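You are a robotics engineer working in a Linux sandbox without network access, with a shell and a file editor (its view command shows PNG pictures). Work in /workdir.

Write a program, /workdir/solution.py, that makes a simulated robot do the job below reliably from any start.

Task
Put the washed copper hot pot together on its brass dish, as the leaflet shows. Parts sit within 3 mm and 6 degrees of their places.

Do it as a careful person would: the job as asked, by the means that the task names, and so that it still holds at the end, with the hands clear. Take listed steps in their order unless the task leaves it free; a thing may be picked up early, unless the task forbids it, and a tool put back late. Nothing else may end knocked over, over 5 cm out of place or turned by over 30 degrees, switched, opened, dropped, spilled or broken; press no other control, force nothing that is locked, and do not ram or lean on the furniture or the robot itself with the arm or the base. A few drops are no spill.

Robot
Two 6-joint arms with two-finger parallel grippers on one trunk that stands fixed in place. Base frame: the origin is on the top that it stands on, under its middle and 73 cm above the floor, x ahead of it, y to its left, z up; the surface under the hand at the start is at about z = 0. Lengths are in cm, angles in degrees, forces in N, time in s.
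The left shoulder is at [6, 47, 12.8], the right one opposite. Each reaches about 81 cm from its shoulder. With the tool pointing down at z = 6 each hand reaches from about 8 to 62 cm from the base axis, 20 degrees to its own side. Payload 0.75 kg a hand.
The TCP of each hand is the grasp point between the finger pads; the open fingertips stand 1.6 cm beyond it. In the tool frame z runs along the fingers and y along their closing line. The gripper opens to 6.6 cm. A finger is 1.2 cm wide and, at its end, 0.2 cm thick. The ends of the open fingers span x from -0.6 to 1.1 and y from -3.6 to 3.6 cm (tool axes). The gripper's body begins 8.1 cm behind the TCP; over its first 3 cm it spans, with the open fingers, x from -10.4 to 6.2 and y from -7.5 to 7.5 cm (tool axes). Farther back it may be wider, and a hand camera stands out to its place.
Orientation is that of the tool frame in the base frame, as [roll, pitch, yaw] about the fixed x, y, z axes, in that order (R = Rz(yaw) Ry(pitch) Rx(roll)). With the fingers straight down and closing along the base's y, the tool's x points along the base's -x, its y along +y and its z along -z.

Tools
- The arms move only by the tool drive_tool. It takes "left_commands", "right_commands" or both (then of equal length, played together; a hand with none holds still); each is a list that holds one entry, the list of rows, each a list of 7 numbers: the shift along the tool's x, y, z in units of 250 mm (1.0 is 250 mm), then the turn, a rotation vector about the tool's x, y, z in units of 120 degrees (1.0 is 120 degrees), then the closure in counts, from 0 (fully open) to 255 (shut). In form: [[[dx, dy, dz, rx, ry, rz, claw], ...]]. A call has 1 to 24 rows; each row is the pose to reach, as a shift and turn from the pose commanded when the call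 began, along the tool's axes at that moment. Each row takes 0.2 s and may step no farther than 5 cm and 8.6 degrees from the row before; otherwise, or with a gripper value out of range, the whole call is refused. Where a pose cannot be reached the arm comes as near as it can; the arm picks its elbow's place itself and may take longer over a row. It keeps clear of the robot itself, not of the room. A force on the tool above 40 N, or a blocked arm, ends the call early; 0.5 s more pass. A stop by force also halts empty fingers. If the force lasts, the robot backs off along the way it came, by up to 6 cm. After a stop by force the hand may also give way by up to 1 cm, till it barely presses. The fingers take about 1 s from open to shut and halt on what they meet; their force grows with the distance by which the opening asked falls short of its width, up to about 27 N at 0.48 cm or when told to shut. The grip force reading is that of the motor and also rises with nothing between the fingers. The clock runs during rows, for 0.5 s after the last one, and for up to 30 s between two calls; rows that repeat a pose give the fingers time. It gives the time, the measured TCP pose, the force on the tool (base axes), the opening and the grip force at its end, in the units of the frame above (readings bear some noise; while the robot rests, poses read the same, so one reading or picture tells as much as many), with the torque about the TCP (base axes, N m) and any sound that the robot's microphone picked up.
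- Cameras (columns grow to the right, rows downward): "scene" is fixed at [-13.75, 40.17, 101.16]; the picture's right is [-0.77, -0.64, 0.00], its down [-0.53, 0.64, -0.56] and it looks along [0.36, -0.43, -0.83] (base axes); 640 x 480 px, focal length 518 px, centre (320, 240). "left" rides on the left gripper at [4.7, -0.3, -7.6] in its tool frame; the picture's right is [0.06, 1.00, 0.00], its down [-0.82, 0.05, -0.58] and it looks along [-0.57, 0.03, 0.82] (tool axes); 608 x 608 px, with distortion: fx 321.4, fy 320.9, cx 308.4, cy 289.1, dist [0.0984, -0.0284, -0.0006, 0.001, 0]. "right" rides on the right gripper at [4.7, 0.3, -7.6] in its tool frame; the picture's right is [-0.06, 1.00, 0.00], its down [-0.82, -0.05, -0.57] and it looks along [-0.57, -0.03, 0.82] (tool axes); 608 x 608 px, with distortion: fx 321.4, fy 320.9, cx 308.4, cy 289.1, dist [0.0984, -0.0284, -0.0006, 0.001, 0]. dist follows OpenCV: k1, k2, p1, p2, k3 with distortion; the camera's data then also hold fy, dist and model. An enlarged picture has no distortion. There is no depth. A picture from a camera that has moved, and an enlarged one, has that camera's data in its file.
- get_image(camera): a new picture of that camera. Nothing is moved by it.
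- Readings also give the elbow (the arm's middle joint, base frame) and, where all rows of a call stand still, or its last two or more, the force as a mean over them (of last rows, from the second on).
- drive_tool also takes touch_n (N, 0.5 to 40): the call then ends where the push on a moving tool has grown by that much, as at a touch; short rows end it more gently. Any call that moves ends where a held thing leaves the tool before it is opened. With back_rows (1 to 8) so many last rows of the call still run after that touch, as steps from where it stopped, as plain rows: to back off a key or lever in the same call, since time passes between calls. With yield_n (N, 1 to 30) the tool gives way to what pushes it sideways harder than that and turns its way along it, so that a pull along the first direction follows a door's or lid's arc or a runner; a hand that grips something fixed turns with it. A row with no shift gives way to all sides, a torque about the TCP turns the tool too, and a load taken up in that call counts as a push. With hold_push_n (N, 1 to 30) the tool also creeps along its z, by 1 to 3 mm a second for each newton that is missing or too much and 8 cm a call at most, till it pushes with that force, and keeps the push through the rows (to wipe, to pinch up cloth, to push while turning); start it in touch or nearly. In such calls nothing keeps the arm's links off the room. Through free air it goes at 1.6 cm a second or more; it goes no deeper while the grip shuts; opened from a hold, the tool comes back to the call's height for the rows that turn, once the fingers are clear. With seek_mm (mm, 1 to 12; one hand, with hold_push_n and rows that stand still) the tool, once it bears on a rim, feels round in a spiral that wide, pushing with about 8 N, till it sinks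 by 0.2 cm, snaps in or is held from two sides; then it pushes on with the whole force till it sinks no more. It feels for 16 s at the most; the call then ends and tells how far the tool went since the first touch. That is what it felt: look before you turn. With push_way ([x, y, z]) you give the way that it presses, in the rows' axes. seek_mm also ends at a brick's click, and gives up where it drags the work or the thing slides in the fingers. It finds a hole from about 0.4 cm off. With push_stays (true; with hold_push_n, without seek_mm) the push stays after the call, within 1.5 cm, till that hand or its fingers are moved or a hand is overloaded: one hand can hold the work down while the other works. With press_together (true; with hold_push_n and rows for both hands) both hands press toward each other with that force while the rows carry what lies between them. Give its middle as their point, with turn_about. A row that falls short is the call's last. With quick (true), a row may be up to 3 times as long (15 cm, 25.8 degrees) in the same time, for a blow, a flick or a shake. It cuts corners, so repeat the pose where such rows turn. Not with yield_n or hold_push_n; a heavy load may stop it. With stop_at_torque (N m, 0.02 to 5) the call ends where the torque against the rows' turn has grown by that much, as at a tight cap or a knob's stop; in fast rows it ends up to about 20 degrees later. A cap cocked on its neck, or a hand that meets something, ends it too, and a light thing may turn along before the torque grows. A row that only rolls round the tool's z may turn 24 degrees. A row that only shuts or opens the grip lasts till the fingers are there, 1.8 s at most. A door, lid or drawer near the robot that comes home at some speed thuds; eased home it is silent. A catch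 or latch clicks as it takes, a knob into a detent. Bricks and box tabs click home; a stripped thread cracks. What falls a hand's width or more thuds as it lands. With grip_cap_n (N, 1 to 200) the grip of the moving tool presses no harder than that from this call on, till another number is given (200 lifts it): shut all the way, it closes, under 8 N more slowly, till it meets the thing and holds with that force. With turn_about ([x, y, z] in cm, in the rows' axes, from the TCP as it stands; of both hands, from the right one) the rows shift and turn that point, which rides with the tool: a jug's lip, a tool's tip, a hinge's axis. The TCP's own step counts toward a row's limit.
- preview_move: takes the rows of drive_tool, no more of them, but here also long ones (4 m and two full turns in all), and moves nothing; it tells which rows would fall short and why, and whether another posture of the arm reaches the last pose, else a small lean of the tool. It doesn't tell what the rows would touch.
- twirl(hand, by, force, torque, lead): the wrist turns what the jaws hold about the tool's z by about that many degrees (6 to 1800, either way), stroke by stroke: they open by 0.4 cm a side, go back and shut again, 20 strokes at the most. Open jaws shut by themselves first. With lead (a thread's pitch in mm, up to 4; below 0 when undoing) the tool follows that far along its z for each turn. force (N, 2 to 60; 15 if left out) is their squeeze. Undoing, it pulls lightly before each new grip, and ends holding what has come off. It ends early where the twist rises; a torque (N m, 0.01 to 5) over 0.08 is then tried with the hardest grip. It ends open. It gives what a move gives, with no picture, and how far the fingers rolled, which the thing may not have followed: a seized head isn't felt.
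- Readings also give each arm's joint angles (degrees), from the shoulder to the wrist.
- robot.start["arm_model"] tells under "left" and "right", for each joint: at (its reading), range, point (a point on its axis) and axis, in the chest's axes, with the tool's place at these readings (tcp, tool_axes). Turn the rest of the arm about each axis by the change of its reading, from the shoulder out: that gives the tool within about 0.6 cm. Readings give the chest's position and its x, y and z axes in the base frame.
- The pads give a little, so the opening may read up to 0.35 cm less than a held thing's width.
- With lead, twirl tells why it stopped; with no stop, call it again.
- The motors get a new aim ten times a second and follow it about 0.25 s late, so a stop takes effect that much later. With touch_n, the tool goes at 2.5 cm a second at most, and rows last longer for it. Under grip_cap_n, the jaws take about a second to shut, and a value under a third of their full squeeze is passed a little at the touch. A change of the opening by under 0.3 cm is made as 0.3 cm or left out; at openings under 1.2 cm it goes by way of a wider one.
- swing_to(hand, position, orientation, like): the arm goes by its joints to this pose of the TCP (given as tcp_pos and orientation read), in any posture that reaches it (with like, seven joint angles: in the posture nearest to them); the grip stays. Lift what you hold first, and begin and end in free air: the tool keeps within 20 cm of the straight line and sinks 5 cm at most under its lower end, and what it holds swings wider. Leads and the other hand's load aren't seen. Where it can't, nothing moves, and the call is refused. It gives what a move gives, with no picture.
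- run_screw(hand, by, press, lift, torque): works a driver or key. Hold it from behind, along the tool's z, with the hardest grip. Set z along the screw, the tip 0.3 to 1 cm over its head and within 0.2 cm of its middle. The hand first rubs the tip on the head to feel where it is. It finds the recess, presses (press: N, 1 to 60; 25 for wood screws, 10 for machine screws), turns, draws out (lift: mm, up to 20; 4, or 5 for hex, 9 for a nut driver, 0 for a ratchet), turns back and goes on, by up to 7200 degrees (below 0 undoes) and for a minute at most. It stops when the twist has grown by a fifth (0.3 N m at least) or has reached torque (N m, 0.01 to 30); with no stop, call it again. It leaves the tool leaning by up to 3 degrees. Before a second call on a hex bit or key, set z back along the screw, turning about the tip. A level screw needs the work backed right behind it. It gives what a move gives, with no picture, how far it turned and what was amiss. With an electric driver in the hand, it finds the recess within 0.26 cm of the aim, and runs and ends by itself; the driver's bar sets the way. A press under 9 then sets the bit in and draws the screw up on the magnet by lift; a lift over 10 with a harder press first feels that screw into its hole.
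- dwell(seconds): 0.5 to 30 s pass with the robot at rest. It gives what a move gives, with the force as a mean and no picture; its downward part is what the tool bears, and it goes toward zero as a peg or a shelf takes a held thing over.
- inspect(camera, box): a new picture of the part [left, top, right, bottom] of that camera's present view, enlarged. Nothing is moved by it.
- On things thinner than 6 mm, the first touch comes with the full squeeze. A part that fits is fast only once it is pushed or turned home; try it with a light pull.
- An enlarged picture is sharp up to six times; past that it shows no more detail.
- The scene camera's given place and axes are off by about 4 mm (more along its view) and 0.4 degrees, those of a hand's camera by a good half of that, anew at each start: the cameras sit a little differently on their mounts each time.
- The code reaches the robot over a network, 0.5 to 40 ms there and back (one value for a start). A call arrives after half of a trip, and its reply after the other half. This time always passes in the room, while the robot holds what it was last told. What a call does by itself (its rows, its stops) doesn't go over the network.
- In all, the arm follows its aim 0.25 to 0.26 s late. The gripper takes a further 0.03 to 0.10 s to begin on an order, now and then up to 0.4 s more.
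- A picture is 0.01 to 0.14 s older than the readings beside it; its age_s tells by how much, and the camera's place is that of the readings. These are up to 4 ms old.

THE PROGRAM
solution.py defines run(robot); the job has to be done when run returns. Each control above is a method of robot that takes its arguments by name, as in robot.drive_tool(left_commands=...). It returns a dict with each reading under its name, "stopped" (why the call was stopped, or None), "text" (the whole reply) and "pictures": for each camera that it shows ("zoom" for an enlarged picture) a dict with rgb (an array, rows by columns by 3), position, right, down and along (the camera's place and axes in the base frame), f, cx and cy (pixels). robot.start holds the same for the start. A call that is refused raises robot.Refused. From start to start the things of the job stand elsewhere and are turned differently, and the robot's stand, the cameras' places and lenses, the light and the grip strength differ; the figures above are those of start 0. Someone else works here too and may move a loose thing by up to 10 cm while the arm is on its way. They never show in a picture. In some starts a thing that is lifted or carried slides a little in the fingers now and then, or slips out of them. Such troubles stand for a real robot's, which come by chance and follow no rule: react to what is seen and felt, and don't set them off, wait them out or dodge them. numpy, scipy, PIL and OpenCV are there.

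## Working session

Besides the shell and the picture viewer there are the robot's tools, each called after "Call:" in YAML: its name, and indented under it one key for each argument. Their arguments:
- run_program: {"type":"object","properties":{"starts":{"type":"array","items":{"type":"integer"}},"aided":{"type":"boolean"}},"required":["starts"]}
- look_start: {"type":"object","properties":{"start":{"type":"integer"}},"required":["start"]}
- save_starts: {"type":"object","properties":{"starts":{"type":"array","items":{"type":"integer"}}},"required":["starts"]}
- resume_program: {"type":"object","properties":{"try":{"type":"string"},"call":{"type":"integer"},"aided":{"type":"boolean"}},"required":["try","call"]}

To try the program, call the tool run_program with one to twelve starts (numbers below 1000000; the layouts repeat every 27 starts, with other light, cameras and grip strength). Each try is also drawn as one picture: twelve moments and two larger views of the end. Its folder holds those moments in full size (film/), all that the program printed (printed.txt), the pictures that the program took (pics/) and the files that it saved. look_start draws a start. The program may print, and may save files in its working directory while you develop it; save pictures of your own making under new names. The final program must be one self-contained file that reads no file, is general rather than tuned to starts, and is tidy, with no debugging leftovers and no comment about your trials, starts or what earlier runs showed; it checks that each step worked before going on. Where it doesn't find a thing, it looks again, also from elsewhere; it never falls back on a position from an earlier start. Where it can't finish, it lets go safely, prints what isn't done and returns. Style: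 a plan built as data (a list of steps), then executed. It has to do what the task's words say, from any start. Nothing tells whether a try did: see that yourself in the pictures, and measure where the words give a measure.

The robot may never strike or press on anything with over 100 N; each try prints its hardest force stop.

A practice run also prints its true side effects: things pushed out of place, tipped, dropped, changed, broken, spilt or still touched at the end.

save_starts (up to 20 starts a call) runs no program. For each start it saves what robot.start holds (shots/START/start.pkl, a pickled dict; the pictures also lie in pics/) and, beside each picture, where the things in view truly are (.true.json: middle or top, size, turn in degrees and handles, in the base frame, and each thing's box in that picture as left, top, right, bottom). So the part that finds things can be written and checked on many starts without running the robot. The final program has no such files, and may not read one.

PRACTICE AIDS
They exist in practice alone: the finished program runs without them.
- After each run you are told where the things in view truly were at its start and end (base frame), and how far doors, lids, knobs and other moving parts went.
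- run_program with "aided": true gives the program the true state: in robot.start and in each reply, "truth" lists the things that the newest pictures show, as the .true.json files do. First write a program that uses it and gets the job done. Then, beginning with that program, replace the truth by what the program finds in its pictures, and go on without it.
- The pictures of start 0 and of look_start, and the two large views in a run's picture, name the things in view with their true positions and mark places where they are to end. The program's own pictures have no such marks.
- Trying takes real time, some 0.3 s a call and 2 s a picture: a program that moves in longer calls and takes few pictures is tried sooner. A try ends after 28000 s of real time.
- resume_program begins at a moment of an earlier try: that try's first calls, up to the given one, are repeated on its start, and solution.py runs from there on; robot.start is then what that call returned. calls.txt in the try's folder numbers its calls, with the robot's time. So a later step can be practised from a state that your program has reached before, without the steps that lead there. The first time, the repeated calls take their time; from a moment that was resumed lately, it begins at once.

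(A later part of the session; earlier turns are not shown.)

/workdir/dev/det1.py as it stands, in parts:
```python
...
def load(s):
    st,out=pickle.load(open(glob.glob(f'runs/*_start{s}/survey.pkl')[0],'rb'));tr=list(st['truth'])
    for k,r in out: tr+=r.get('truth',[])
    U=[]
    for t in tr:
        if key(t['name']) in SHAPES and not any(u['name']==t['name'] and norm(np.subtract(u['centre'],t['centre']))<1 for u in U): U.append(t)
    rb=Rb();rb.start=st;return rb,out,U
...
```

```bash
cd /workdir && cat src/70*.py src/80*.py dev/hooks.py dev/det1.py dev/tools.py dev/build.py
```

```text
# ---------------------------------------------------------------- looking

class Sight:
    """Takes pictures and brings what they show into the belief. A camera is named by its arm, or None."""

    def __init__(self, robot, belief, planner):
        self.robot, self.belief, self.planner = robot, belief, planner
        self.scene = Frame(belief, camera_pose(robot.start["pictures"]["scene"]), spread(0.55, 0.4))
        for arm in planner.arms:
            if arm.opening > OPEN - 0.1:
                picture = self.wrap(arm, robot.start["pictures"][arm.side])
                self.measure(picture, arm.tool, FINGER_EDGES, spread(0.02, 0.1), [], 0.5)

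    def wrap(self, arm, data):
        picture = Picture(data)
        read = arm.reading @ arm.mount if arm else camera_pose(self.robot.start["pictures"]["scene"])
        picture.arm, picture.eye, picture.offset = arm, arm.camera if arm else self.scene, inv(read) @ picture.pose
        return picture

    def snap(self, arm, centre=None, radius=0):
        """A picture, enlarged round a sphere if one is given."""
        name = arm.side if arm else "scene"
        lens, box = self.robot.start["pictures"][name], None
        size = np.array(lens["rgb"].shape[1::-1])
        if centre is not None:
            local = apply(inv((arm.camera if arm else self.scene).T), centre)
            ray = local[:2] / max(local[2], 1)
            k1, k2 = lens.get("dist", (0, 0))[:2]
            middle = ray * (1 + k1 * (ray @ ray) + k2 * (ray @ ray) ** 2) * lens["f"] + [lens["cx"], lens["cy"]]
            half = max(radius / max(local[2], 1) * lens["f"] * np.sqrt(1 + ray @ ray), size.min() / 12)
            if half < 0.36 * size.min():
                middle = middle.clip(half, size - half)
                box = [float(v) for v in (*(middle - half), *(middle + half))]
        reply = self.robot.inspect(camera=name, box=box) if box else self.robot.get_image(camera=name)
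        for each in self.planner.arms:
            if each.side + "_tcp_pos" in reply:
                each.note(reply)
        return self.wrap(arm, reply["pictures"]["zoom" if box else name])

    def screens(self, viewer, *skip):
        """Whatever may stand between that camera and a thing."""
        screens = self.planner.obstacles(*skip)
        for arm in self.planner.arms:
            screens += arm.fingers() + ([] if arm is viewer else [(arm.body(2 * len(FINGER_BALLS)), np.eye(4))])
        return screens

    def measure(self, picture, frame, shape, blur, screens, need):
        prior = self.belief.doubt(frame, picture.eye) + blur
        found = fit(picture, picture.eye.T @ picture.offset, shape, frame.T, prior, screens)
        found.good = found.support > need and found.count >= 25
        if found.good:
            self.belief.learn(frame, picture.eye, prior, step_between(frame.T, found.T), found.info)
        return found

    def track(self, picture, thing, need=0.3):
        """Fits a thing near where it is believed to be. Returns whether it was seen there."""
        ray = thing.middle - picture.eye.T[:3, 3]
        blur = spread(0.012 + 0.3 * norm(ray) / picture.focal[0], 0.35)
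        blur[:3, :3] += np.outer(ray, ray) * (0.02 / thing.shape.radius) ** 2
        return self.measure(picture, thing, thing.shape, blur, self.screens(picture.arm, thing), need).good

    def in_view(self, picture):
        """The known things that lie in a picture, those that look largest first."""
        view = inv(picture.eye.T @ picture.offset)
        places = {thing: apply(view, thing.middle) for thing in self.planner.things.values() if thing.known}
        things = [thing for thing, p in places.items() if 4 < p[2] and picture.inside(picture.project(p), 0)]
        return sorted(things, key=lambda thing: norm(places[thing]) / thing.shape.radius)


# ---------------------------------------------------------------- the job

class Job:
    def __init__(self, robot):
        belief = Belief()
        self.arms = [Arm(robot, belief, side) for side in ("left", "right")]
        self.things = {name: Thing(belief, name) for name in ["dish"] + [step.part for step in PLAN]}
        self.planner = Planner(self.arms, self.things)
        self.sight = Sight(robot, belief, self.planner)
        self.built = []

    def travel(self, arm, goal):
        arm.follow(self.planner.route(arm, goal))

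    def park(self, arm):
        home = pose(DOWN, arm.shoulder[:3, 3] + [21, 0, 13])
        if norm(arm.tool.T[:3, 3] - home[:3, 3]) > 3:
            self.travel(arm, home)

    def face(self, arm, target, distance, elevation, screens, baseline=None):
        """Brings an empty hand's camera to look at the target. Returns whether there was a way."""
        for tool in self.planner.vantages(arm, target, distance, elevation, screens, baseline)[:4]:
            try:
                route = self.planner.route(arm, tool)
            except Trouble:
                continue
            arm.follow(route)
            if arm.claw:
                arm.grip(OPEN)
            return True
        return False

    def seat(self, step):
        return self.things[step.on].T @ pose(about(2, step.yaw or 0), step.rise * UP)

    def misfit(self, step):
        """How far the part is from its seat: sideways, and in height or tilt at its rim."""
        thing = self.things[step.part]
        miss = inv(self.seat(step)) @ thing.T
        aside = norm(miss[:2, 3]) + (0 if step.yaw is None else 0.5 * thing.shape.radius * abs(miss[1, 0]))
        return aside, abs(miss[2, 3]) + thing.shape.radius * np.radians(angle(miss[:3, 2], UP))

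    def pick(self, arm, thing, grasp):
        grip, planned = thing.grip, thing.T
        clear = (thing.shape.skin[:, 2].max() - grip.low + 1.2) * UP
        self.park(self.planner.other(arm))
        high = shifted(planned @ grasp, 7 * UP)
        for extra in np.arange(max(14 - high[2, 3], 0), -4, -1):
            if np.isfinite(arm.strain(arm.solve(shifted(high, extra * UP)))):
                break
        self.travel(arm, shifted(high, extra * UP))
        if arm.claw:
            arm.grip(OPEN)
        picture = self.sight.snap(arm)
        thing.loosen(spread(0.2, 2))
        seen = [each for each in self.sight.in_view(picture) if self.sight.track(picture, each)]
        if thing not in seen:
            raise Trouble(f"the {thing.name} is not where it was")
        arm.settle(shifted(thing.T @ grasp, clear), within=0.15)
        thing.loosen(spread(0.15, 1.5))
        if not self.sight.track(self.sight.snap(arm), thing):
            raise Trouble(f"the {thing.name} is not under the hand")
        if grip.room < OPEN:
            arm.grip(grip.room)
        goal = thing.T @ grasp
        arm.settle(shifted(goal, clear), within=0.12)
        if arm.lower(goal) > 0.4:
            raise Trouble(f"the fingers met something above the {thing.name}")
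        arm.settle(goal, within=0.12)
        arm.grip(0)
        if abs(arm.opening - grip.width) > 0.22:
            arm.grip(grip.room)
            raise Trouble(f"the fingers did not close on the {thing.name}")
        thing.reset(inv(grasp), spread(0.2, 3), arm.tool)
        arm.held = thing
        arm.line(shifted(arm.tool.T, 3.5 * UP), pace=0.25)

    def watch(self, arms, step):
        """Measures a part against the stack with those arms' cameras. Returns the number that saw both."""
        thing, base = self.things[step.part], self.things[step.on]
        stack = [base] + [each for each in (base.parent, self.things["dish"]) if each and each is not base]
        stack = list(dict.fromkeys(stack))
        centre = (thing.middle + base.middle) / 2
        radius = max(each.shape.span + norm(each.middle - centre) for each in (thing, base))
        thing.loosen(spread(0.1, 1.2))
        self.things["dish"].loosen(spread((0.05, 0.05, 0), 0, 0.3))
        count = 0
        for arm in arms:
            picture = self.sight.snap(arm, centre, radius)
            seen = [each for each in stack + [thing] if self.sight.track(picture, each)]
            count += thing in seen and len(seen) > 1
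        return count

    def place(self, arm, step, goal):
        thing, base, helper = self.things[step.part], self.things[step.on], self.planner.other(arm)
        seat = inv(base.T) @ goal

        def tool(aside, up):
            return base.T @ seat @ pose(p=(0, aside, up)) @ inv(thing.local)

        self.travel(arm, tool(*step.stops[0]))
        target = goal[:3, 3] + UP
        screens = self.sight.screens(helper, thing, self.things["dish"], *[self.things[done.part] for done in self.built])
        screens = [screen for screen in screens if not isinstance(screen[0], Block)]
        eyes = [helper] * self.face(helper, target, 24, 28, screens, unit(arm.camera.T[:3, 3] - target)) + [arm]
        self.watch(eyes, step)
        aside, up = step.stops[-1]
        arm.settle(tool(*step.stops[0]), thing.local[:3, 3], within=0.15)
        arm.settle(tool(aside + step.stops[0][0] / 3, up + 1), thing.local[:3, 3], within=0.15)
        for _ in range(4):
            arm.settle(tool(aside, up), thing.local[:3, 3])
            before = tool(aside, up)
            seen = self.watch(eyes, step)
            miss = apply(tool(aside, up) @ thing.local, thing.shape.skin) - apply(thing.T, thing.shape.skin)
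            if seen and norm(miss[:, :2], axis=1).max() < 0.16 and abs(miss[:, 2]).max() < 0.35:
                break
        arm.settle(tool(aside, up), thing.local[:3, 3], within=0.05)
        left = arm.lower(tool(aside / 2, 0))
        self.watch(eyes, step)
        if self.misfit(step)[1] > 0.4 + 0.02 * thing.shape.radius:
            arm.line(tool(*step.stops[0]))
            raise Trouble(f"the {thing.name} did not go down into its seat")
        self.release(arm, base)
        if not self.watch(eyes, step):
            raise Trouble(f"the {thing.name} was not seen on its seat")
        aside, height = self.misfit(step)
        if aside > 0.3 or height > 0.25 + 0.01 * thing.shape.radius:
            raise Trouble(f"the {thing.name} does not sit right")
        local = thing.local
        thing.reset(pose(about(2, heading(local[:3, 0])), (*local[:2, 3], step.rise)), spread((0.04, 0.04, 0.02), 0.2, 0.5), base)
        self.built.append(step)

    def set_down(self, arm, goal):
        thing = arm.held
        self.travel(arm, shifted(goal, 3 * UP) @ inv(thing.local))
        picture = self.sight.snap(arm)
        for each in self.sight.in_view(picture):
            self.sight.track(picture, each)
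        arm.settle(shifted(goal, 1.2 * UP) @ inv(thing.local), thing.local[:3, 3], within=0.2)
        arm.lower(shifted(goal, -0.5 * UP) @ inv(thing.local))
        self.release(arm, None)

    def release(self, arm, base):
        thing, arm.held = arm.held, None
        thing.reset(inv(base.T) @ thing.T if base else thing.T, spread(0.15, 2) if base else spread(0.5, 3), base)
        arm.grip(thing.grip.room)
        tool = arm.tool.T
        clear = thing.shape.skin[:, 2].max() - thing.grip.low + 1.5
        for share in 0.25, 0.6, 1:
            arm.line(shifted(tool, share * clear * UP), pace=0.2)
        arm.grip(OPEN)

    def match_lids(self, step):
        """Gives each lid the side of the pot that is easier for it."""
        first, second = self.things["lid 1"], self.things["lid 2"]
        sources = [self.planner.source_costs(lid) for lid in (first, second)]
        seats = [self.planner.seat_costs(first, step, self.seat(step) @ pose(about(2, yaw))) for yaw in (0, 180)]
        costs = np.minimum([[self.planner.transfer_cost(source, seat) for seat in seats] for source in sources], 200)
        if np.trace(costs[::-1]) < np.trace(costs):
            first.name, second.name = second.name, first.name
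            self.things.update({lid.name: lid for lid in (first, second)})

    def assemble(self, step):
        if step.yaw == 0:
            self.match_lids(step)
        thing = self.things[step.part]
        for _ in range(3):
            arm, grasp, goal, final = self.planner.leg(thing, step, self.seat(step))
            self.pick(arm, thing, grasp)
            if final:
                return self.place(arm, step, goal)
            self.set_down(arm, goal)


def run(robot):
    job = Job(robot)
    job.survey()
    for step in PLAN:
        job.assemble(step)
    for arm in job.arms:
        job.park(arm)


# ================================================================ DEV HOOKS
import time as _time, pickle as _pickle, traceback as _tb
np.set_printoptions(precision=2, suppress=True, linewidth=200)
class _D: pass
D = _D()
def L(*a):
    print(f'[{D.calls}]', *a, file=D.log, flush=True)
def _key(n): return n.split()[-1]
_H = dict(dish=1.8, pan=2.6, grate=1.6, pedestal=6, pot=10, lid=3, pipe=6.6, damper=3.2)
def _truthpose(t):
    n = _key(t['name']); R = about(2, t['yaw']); c = np.array(t['centre'])
    if t['tilt']: R = about(1, -t['tilt']) @ R
    return pose(R, c - R @ [0, 4.4 if n == 'lid' else 0, _H[n] / 2])
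class _Robot:
    def __init__(s, r): s.r = r; s.start = r.start; s.Refused = r.Refused
    def __getattr__(s, n):
        def call(**k):
            D.calls += 1; r = getattr(s.r, n)(**k); D.clock = r.get('clock')
            if r.get('truth'): D.truth = r['truth']
            extra = [l for l in r['text'].split('\n') if l and 'joints allow' not in l and not l.startswith(('left_', 'right_', 'chest', 'clock'))]
            if n == 'drive_tool' and (r['stopped'] or extra): L('TEXT', r['stopped'], extra)
            if n != 'drive_tool': D.pics += 1; D.last = list(r['pictures'].values())[0]
            return r
        return call
def _wrap(cls, name, before=None, after=None):
    f = getattr(cls, name)
    def g(*a, **k):
        if before: before(*a, **k)
        try: r = f(*a, **k)
        except Trouble as e:
            if not getattr(e, 'told', 0): L('TROUBLE in', name, e); e.told = 1
            raise
        if after: after(r, *a, **k)
        return r
    setattr(cls, name, g)
def _flush():
    if D.pic is not None:
        cv2.imwrite(f'v/{D.piccall:04d}_{D.tag}_{D.pic.arm.side[0] if D.pic.arm else "s"}.jpg', D.im, [1, 80])
    D.pic = None
def _canvas(picture):
    if D.pic is not picture:
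        _flush(); D.pic, D.piccall, D.tag, D.row = picture, D.calls, D.phase, 0
        D.im = (255 * (picture.rgb[:, :, ::-1] / 255.) ** .6).astype(np.uint8).copy()
_measure = Sight.measure
def _m(self, picture, frame, shape, blur, screens, need):
    cam = picture.eye.T @ picture.offset; T0 = frame.T; prior = self.belief.doubt(frame, picture.eye) + blur
    f = _measure(self, picture, frame, shape, blur, screens, need)
    _canvas(picture); name = getattr(frame, 'name', 'fingers'); st = step_between(T0, f.T)
    px, n, m = outline(picture, cam, shape, f.T, screens)
    if len(px):
        s, e = picture.peaks(px, n, 4); w = pull(s, e, m, np.zeros(6), 1.)[0]
        for p, k in zip(px, w): cv2.circle(D.im, tuple(np.rint(p * 8).astype(int)), 7, ((0, 255, 0) if f.good else (255, 255, 0)) if k > .3 else (255, 0, 255), -1, cv2.LINE_AA, 3)
    D.row += 1; cv2.putText(D.im, f'{name} {f.support:.2f}', (4, 14 + 16 * D.row), 0, .5, (0, 255, 255), 1)
    L('   fit', picture.arm.side[0] if picture.arm else 's', name, 'OK ' if f.good else 'BAD', f'{f.support:.2f}/{f.count} step', st[:3], np.degrees(st[3:]).round(1), f'chi {np.sqrt(st @ inv(prior) @ st):.1f} sd {np.sqrt(np.trace(prior[:3, :3]) / 3):.2f}')
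    return f
Sight.measure = _m
def _phase(p): D.phase = p.replace(' ', '')
def _rel(job, step):
    th = job.things[step.part]; m = inv(job.seat(step)) @ th.T; sd = np.sqrt(np.diag(th.belief.doubt(th, job.things[step.on])))
    return f'rel {m[:3, 3]} tilt {angle(m[:3, 2], UP):.1f} yaw {heading(m[:3, 0]):.1f} sd {sd[:3]} misfit {np.array(job.misfit(step))}'
_wrap(Job, 'pick', lambda s, arm, th, g: (_phase('pick' + th.name), L('PICK', th.name, arm.side, 'lean', round(float(np.degrees(np.arcsin(g[2, 0])))), th.T[:3, 3], 'tilt', round(angle(th.T[:3, 2], UP)), 'q', arm.solve(th.T @ g).round(), 't', D.clock)))
_wrap(Job, 'place', lambda s, arm, st, *a: (_phase('place' + st.part), L('PLACE', st.part, arm.side)))
_wrap(Job, 'set_down', lambda s, arm, g: (_phase('down' + arm.held.name), L('SETDOWN', g[:3, 3])))
_wrap(Job, 'watch', None, lambda r, s, arms, step: L('  watch', r, _rel(s, step)))
_wrap(Job, 'release', lambda s, arm, base: L('  release'))
_wrap(Planner, 'route', None, lambda r, s, arm, goal: L('  route', arm.side, len(r), 'to', goal[:3, 3], 'zmax', r[:, 2, 3].max().round(1), 'q', arm.solve(goal).round()))
_wrap(Arm, 'grip', None, lambda r, s, o: L('  grip', o, '->', s.opening))
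def _c0(s, *a, **k): D.c0 = D.calls
_wrap(Arm, 'settle', _c0, lambda r, s, goal, point=(0, 0, 0), within=.06: L('  settle', D.calls - D.c0, 'calls, off', apply(s.tool.T, point) - apply(goal, point), f'{np.degrees(norm(step_between(goal, s.tool.T)[3:])):.1f}', 'lag', s.aim - s.joints.read))
_wrap(Arm, 'lower', _c0, lambda r, s, goal, *a, **k: L('  lower', D.calls - D.c0, 'calls, off', (s.tool.T - goal)[:3, 3], 'lag', s.aim - s.joints.read, 'play', s.play))
if not hasattr(Job, 'survey'):
    def _survey(self):
        for arm in self.arms: self.park(arm)
        self.sight.snap(None); tr = list(self.sight.robot.start['truth']) + D.truth; rng = np.random.default_rng(0)
        for t in tr:
            n = _key(t['name'])
            if n not in SHAPES: continue
            T = _truthpose(t)
            if n == 'lid': n = 'lid 2' if self.things['lid 1'].known and norm((self.things['lid 1'].T - T)[:3, 3]) > 1 else 'lid 1'
            th = self.things[n]
            if not th.known: th.known = True; th.reset(shifted(T, rng.normal(size=3) * [.3, .3, 0]), spread((.5, .5, .05), .3, 2) if n == 'dish' else spread((.5, .5, .3), 3, 3))
        for arm in self.arms:
            self.face(arm, self.things['dish'].T[:3, 3], 40, 50, [])
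            picture = self.sight.snap(arm)
            for th in self.sight.in_view(picture): self.sight.track(picture, th)
            self.park(arm)
    Job.survey = _survey
_run = run
def run(robot):
    import os; os.makedirs('v', exist_ok=True)
    D.log, D.calls, D.pics, D.pic, D.phase, D.truth, D.clock = open('log.txt', 'w'), 0, 0, None, 'start', [], 0
    t0 = _time.time(); c0 = _time.process_time()
    try: _run(_Robot(robot))
    except Exception: L(_tb.format_exc()); print(_tb.format_exc()[-400:])
    finally: _flush()
    print(f'calls {D.calls} pics {D.pics} wall {_time.time() - t0:.0f} cpu {_time.process_time() - c0:.0f} clock {D.clock}')
from tools import *
class Rb: pass
def load(s):
    st,out=pickle.load(open(glob.glob(f'runs/*_start{s}/survey.pkl')[0],'rb'));tr=list(st['truth'])
    for k,r in out: tr+=r.get('truth',[])
    U=[]
    for t in tr:
        if key(t['name']) in SHAPES and not any(u['name']==t['name'] and norm(np.subtract(u['centre'],t['centre']))<1 for u in U): U.append(t)
    rb=Rb();rb.start=st;return rb,out,U
def rests(n):
    if n=='lid': return about(2,np.arange(0,360,24))
    if n=='pot': return about(2,np.arange(0,180,20))
    if n in('dish','pedestal'): return [np.eye(3)]
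    return about(1,np.array([0,-14,-28][:2+(n=='damper')]))
if __name__=='__main__':
  rows=[]
  for s in map(int,sys.argv[1].split(',')):
    rb,out,U=load(s);job=Job(rb);t0=time.time()
    for k,r in out:
        if 'left_tcp_pos' in r:
            for a in job.arms: a.note(r)
        arm={'left':job.arms[0],'right':job.arms[1],'scene':None}[k['camera']]
        if arm is None:
            for a in job.arms: a.joints.read=a.solve(pose(DOWN,a.shoulder[:3,3]+[21,0,13]));a.joints.correct(0)
        else: a=arm;a.joints.read=a.solve(inv(a.mount).T@np.eye(4)) if 0 else a.joints.read
        if arm: continue
        pic=job.sight.wrap(arm,list(r['pictures'].values())[0]);cam=pic.eye.T@pic.offset;scr=job.sight.screens(arm)
        for n,sh in SHAPES.items():
            c=scan(pic,cam,sh,rests(n),.6,lambda p,m:-m<p[0]<58+m and abs(p[1])<75+m);keep=[]
            for sc,T in c:
                if all(norm(apply(T,sh.middle)-apply(T2,sh.middle))>1.5 for _,T2 in keep): keep.append((sc,T))
            for rank,(sc,T) in enumerate(keep[:6]):
                f=fit(pic,cam,sh,T,spread((.4,.4,.3),5 if sh.radius<3 else 2,12),scr);ins,outs,edge,share=appearance(pic,cam,sh,f.T,scr)
                if len(ins)<5 or len(outs)<5: continue
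                near=[(norm((apply(f.T,sh.middle)-apply(truthpose(t),SHAPES[key(t['name'])].middle))[:2]),key(t['name'])) for t in U];d,m=min(near)
                lum=pic.smooth[::4,::4].reshape(-1,3)+3;white=lum[lum.sum(1)>np.percentile(lum.sum(1),70)].mean(0)
                rows.append(dict(s=s,n=n,rank=rank,sc=sc,sup=f.support,edge=edge,share=share,true=m==n and d<3,near=m if d<5 else '-',ins=ins,outs=outs,white=white,zoom=pic.focal[0]/norm(f.T[:3,3]-cam[:3,3]),p=f.T[:3,3]))
    print(s,f'{time.time()-t0:.0f}s',pic.size,'missing',[key(t['name']) for t in U if not any(r['s']==s and r['true'] and r['n']==key(t['name']) and norm(r['p'][:2]-truthpose(t)[:2,3])<4 for r in rows)],flush=True)
  pickle.dump(rows,open(f'dev/det_{sys.argv[2]}.pkl','wb'))
import sys,pickle,json,glob,time; sys.path.insert(0,'/workdir/dev')
import build; open('/workdir/dev/sol.py','w').write(build.source())
from sol import *
from montage import montage
np.set_printoptions(precision=2,suppress=True,linewidth=170)
def key(n): return n.split()[-1]
def truthpose(t):
    n=key(t['name']);R=about(2,t['yaw']);c=np.array(t['centre'])
    if t['tilt']: R=about(1,-t['tilt'])@R
    return pose(R,c-R@[0,4.4 if n=='lid' else 0,dict(dish=1.8,pan=2.6,grate=1.6,pedestal=6,pot=10,lid=3,pipe=6.6,damper=3.2)[n]/2])
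def draw(pic,items,scale=1,img=None,gain=True):
    im=pic.rgb[:,:,::-1].copy() if img is None else img
    if gain: im=(255*(im/255.)**.65).astype(np.uint8)
    im=cv2.resize(im,None,fx=scale,fy=scale,interpolation=cv2.INTER_CUBIC)
    for it in items:
        cam,shape,T=it[:3];sc=it[3] if len(it)>3 else ()
        px,n,m=outline(pic,cam,shape,T,sc)
        if not len(px): continue
        st,ex=pic.peaks(px,n,4);w=pull(st,ex,m,np.zeros(6),1.)[0]
        for p,k in zip(px,w): cv2.circle(im,tuple(np.rint(((p+.5)*scale-.5)*8).astype(int)),8,(0,255,0) if k>.3 else (255,0,255),-1,cv2.LINE_AA,3)
    return im
def loadpic(f):
    d=json.load(open(f[:-4]+'.json'));d['rgb']=cv2.imread(f)[:,:,::-1];return Picture(d)
import glob,os,sys
def source(dev=False):
    return ''.join(open(f).read() for f in sorted(glob.glob('/workdir/src/*.py')))+(open('/workdir/dev/hooks.py').read() if dev else '')
if __name__=='__main__':
    open('/workdir/solution.py','w').write(source(sys.argv[1:]!=['final']))
```

View /workdir/start0/pics/000_scene.png

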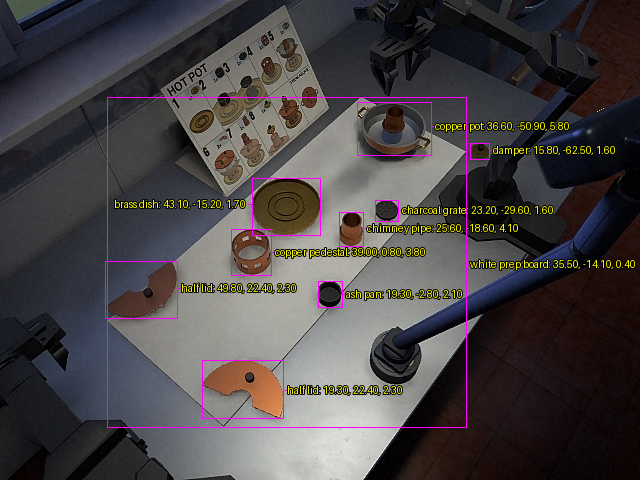

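```bash
cd /workdir && export OMP_NUM_THREADS=1 && python3 dev/build.py && cat > dev/an1.py <<'E'
import pickle,numpy as np,sys
np.set_printoptions(precision=2,suppress=True,linewidth=200)
rows=pickle.load(open(f'/workdir/dev/det_{sys.argv[1]}.pkl','rb'))
def feat(r):
    i=np.median(r['ins'],0);o=np.percentile(r['outs'],70,axis=0);w=r['white']
    c=np.log(i/w);co=np.log(i/o)
    return np.array([r['sc'],r['sup'],r['edge'],r['share'],c.mean(),co.mean(),c[0]-c[1],c[1]-c[2],r['zoom']])
for n in ['dish','pan','grate','pedestal','pot','lid','pipe','damper']:
    T=np.array([feat(r) for r in rows if r['n']==n and r['true']]);F=np.array([feat(r) for r in rows if r['n']==n and not r['true'] and r['near']=='-' and r['share']>.5])
    print(n,len(T),len(F))
    for q in (5,20,50,95): print('  T',q,np.percentile(T,q,axis=0))
    for q in (50,90,99): print('  F',q,np.percentile(F,q,axis=0))
E
python3 dev/an1.py a
```

```text
dish 50 93
  T 5 [ 0.28  0.51  0.67  0.7  -1.31 -1.44  0.19  0.65  4.18]
  T 20 [ 0.3   0.53  0.78  1.   -1.21 -1.37  0.21  0.71  4.71]
  T 50 [ 0.39  0.57  0.81  1.   -1.08 -1.3   0.24  0.9   7.  ]
  T 95 [ 0.51  0.61  0.85  1.   -0.82 -1.    0.27  1.01  8.58]
  F 50 [ 0.22  0.14  0.12  1.   -1.06 -0.79 -0.01 -0.06  7.12]
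  F 90 [ 0.26  0.21  0.37  1.   -0.4  -0.24  0.08  0.03  7.86]
  F 99 [ 0.3   0.29  0.67  1.    0.18 -0.08  0.32  0.64  8.67]
pan 53 49
  T 5 [ 0.31  0.33  0.23  1.   -1.91 -2.13 -0.   -0.05  4.41]
  T 20 [ 0.37  0.4   0.41  1.   -1.75 -1.89  0.   -0.01  5.95]
  T 50 [ 0.45  0.57  0.76  1.   -1.5  -1.54  0.02  0.01  7.23]
  T 95 [ 0.59  0.65  0.87  1.   -1.12 -1.09  0.05  0.08  8.78]
  F 50 [ 0.33  0.34  0.33  1.   -1.31 -0.86  0.43  0.44  6.62]
  F 90 [ 0.45  0.45  0.43  1.   -0.69 -0.4   0.6   0.61  8.05]
  F 99 [ 0.52  0.54  0.55  1.   -0.11  0.08  0.7   0.66  8.65]
grate 36 50
  T 5 [ 0.46  0.68  0.72  0.77 -1.22 -1.2   0.   -0.02  4.36]
  T 20 [ 0.5   0.77  0.82  1.   -1.16 -1.19  0.01 -0.01  4.9 ]
  T 50 [ 0.57  0.81  0.86  1.   -1.09 -1.18  0.02  0.01  7.04]
  T 95 [ 0.7   0.89  0.94  1.   -0.85 -0.6   0.04  0.06  8.53]
  F 50 [ 0.39  0.41  0.45  1.   -1.39 -0.87  0.53  0.49  6.98]
  F 90 [ 0.44  0.51  0.59  1.   -0.91 -0.27  0.6   0.58  7.95]
  F 99 [0.46 0.53 0.65 1.   0.02 0.15 0.67 0.64 8.42]
pedestal 44 129
  T 5 [ 0.24  0.47  0.72  0.71 -0.96 -0.96  0.39  0.34  4.3 ]
  T 20 [ 0.3   0.5   0.74  1.   -0.87 -0.88  0.43  0.38  4.77]
  T 50 [ 0.38  0.54  0.79  1.   -0.83 -0.83  0.45  0.41  6.92]
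  T 95 [ 0.51  0.59  0.85  1.   -0.56 -0.76  0.5   0.48  8.22]
  F 50 [ 0.24  0.24  0.26  1.   -1.04 -0.66  0.02 -0.02  7.2 ]
  F 90 [ 0.32  0.34  0.42  1.   -0.15 -0.21  0.24  0.84  8.36]
  F 99 [ 0.36  0.39  0.47  1.    0.11 -0.05  0.27  0.96  8.88]
pot 28 158
  T 5 [ 0.26  0.48  0.44  0.25 -0.94 -1.02 -0.02 -0.15  3.65]
  T 20 [ 0.32  0.52  0.52  0.87 -0.9  -0.87  0.   -0.05  5.11]
  T 50 [ 0.4   0.57  0.64  1.   -0.76 -0.79  0.06  0.01  6.71]
  T 95 [ 0.47  0.66  0.77  1.   -0.51 -0.56  0.16  0.1   7.78]
  F 50 [ 0.23  0.14  0.16  1.   -0.82 -0.81  0.05 -0.01  6.91]
  F 90 [ 0.3   0.28  0.37  1.   -0.24 -0.16  0.25  0.84  7.78]
  F 99 [0.36 0.33 0.66 1.   0.15 0.01 0.3  0.94 8.59]
lid 58 99
  T 5 [ 0.34  0.51  0.58  0.71 -1.71 -1.64  0.43  0.22  4.05]
  T 20 [ 0.39  0.56  0.66  1.   -1.59 -1.56  0.51  0.47  4.41]
  T 50 [ 0.44  0.63  0.73  1.   -1.44 -1.41  0.53  0.51  6.62]
  T 95 [ 0.53  0.77  0.85  1.   -0.69 -0.96  0.58  0.63  7.8 ]
  F 50 [ 0.4   0.4   0.47  1.   -0.98 -1.04  0.2   0.62  7.22]
  F 90 [ 0.43  0.45  0.56  1.   -0.75 -0.71  0.25  0.91  8.35]
  F 99 [ 0.46  0.5   0.61  1.   -0.4  -0.34  0.27  0.97  8.64]
pipe 41 83
  T 5 [ 0.27  0.36  0.27  0.76 -1.34 -1.57  0.42  0.27  4.13]
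  T 20 [ 0.43  0.55  0.66  1.   -1.16 -1.19  0.46  0.37  5.27]
  T 50 [ 0.53  0.63  0.79  1.   -0.97 -0.97  0.49  0.41  6.95]
  T 95 [ 0.61  0.72  0.89  1.   -0.6  -0.6   0.53  0.5   8.41]
  F 50 [ 0.26  0.25  0.3   1.   -1.24 -0.77  0.   -0.02  7.12]
  F 90 [ 0.3   0.34  0.41  1.   -0.33 -0.17  0.49  0.47  8.18]
  F 99 [ 0.39  0.43  0.5   1.    0.19 -0.    0.67  0.65  8.9 ]
damper 33 48
  T 5 [ 0.38  0.49  0.56  0.91 -1.36 -1.36  0.17  0.49  3.81]
  T 20 [ 0.43  0.53  0.62  1.   -1.29 -1.28  0.19  0.59  5.26]
  T 50 [ 0.5   0.59  0.71  1.   -1.06 -1.09  0.21  0.63  6.78]
  T 95 [ 0.62  0.73  0.83  1.   -0.39 -0.49  0.24  0.76  8.29]
  F 50 [ 0.33  0.31  0.42  1.   -1.42 -0.81  0.53  0.45  6.97]
  F 90 [ 0.41  0.37  0.54  1.   -1.07 -0.39  0.73  0.6   7.98]
  F 99 [ 0.44  0.42  0.65  1.   -0.81 -0.06  0.87  0.72  8.61]
```

Call:
run_program:
  starts: [3]
  aided: true

```text
start 3: the program ran to its end; ended at 180 s after 146 calls; force stops 0; side effects: pot stand is still touched; picture: runs/014_start3/film.png
truly, at the start (base frame, cm): brass dish middle [30.9, -1.8, 1.7], turned 0.0 degrees; ash pan middle [17.2, 8.5, 1.9], turned 18.0 degrees; charcoal grate middle [16.7, -1.9, 1.3], turned -104.0 degrees; copper pedestal middle [36.7, 17.9, 3.8], turned -57.0 degrees; copper pot middle [40.2, -26.2, 5.8], turned -90.0 degrees; half lid middle [36.6, 42.3, 2.3], turned -87.0 degrees; half lid middle [19.7, 33.3, 2.3], turned -122.0 degrees; chimney pipe middle [16.5, -13.9, 3.8], turned -125.0 degrees; damper middle [26.2, -45.6, 2.4], turned -42.0 degrees; white prep board middle [35.6, -0.7, 0.4], turned -90.0 degrees; hot pot leaflet middle [65.7, -1.2, 13.3], turned -92.0 degrees
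truly, at the end (base frame, cm): brass dish middle [30.9, -1.8, 1.7], turned 0.0 degrees; ash pan middle [30.9, -1.8, 2.7], turned 121.0 degrees; charcoal grate middle [30.9, -1.8, 4.1], turned 136.0 degrees; copper pedestal middle [31.0, -1.7, 9.1], turned -62.0 degrees; copper pot middle [40.2, -26.2, 5.8], turned -90.0 degrees; half lid middle [36.6, 42.3, 2.3], turned -87.0 degrees; half lid middle [19.7, 33.3, 2.3], turned -122.0 degrees; chimney pipe middle [16.5, -13.9, 3.8], turned -125.0 degrees; damper middle [26.2, -45.6, 2.4], turned -42.0 degrees; white prep board middle [35.6, -0.7, 0.4], turned -90.0 degrees; hot pot leaflet middle [65.7, -1.2, 13.3], turned -92.0 degrees
~~~~~~~~~~^^^^^^
  File "solution.py", line 1265, in assemble
    return self.place(arm, step, goal)
           ~~~~~~~~~~^^^^^^^^^^^^^^^^^
  File "solution.py", line 1306, in g
    try: r = f(*a, **k)
             ~^^^^^^^^^
  File "solution.py", line 1216, in place
    raise Trouble(f"the {thing.name} did not go down into its seat")
<run_path>.Trouble: the pedestal did not go down into its seat

calls 146 pics 31 wall 84 cpu 5 clock 180.1
```

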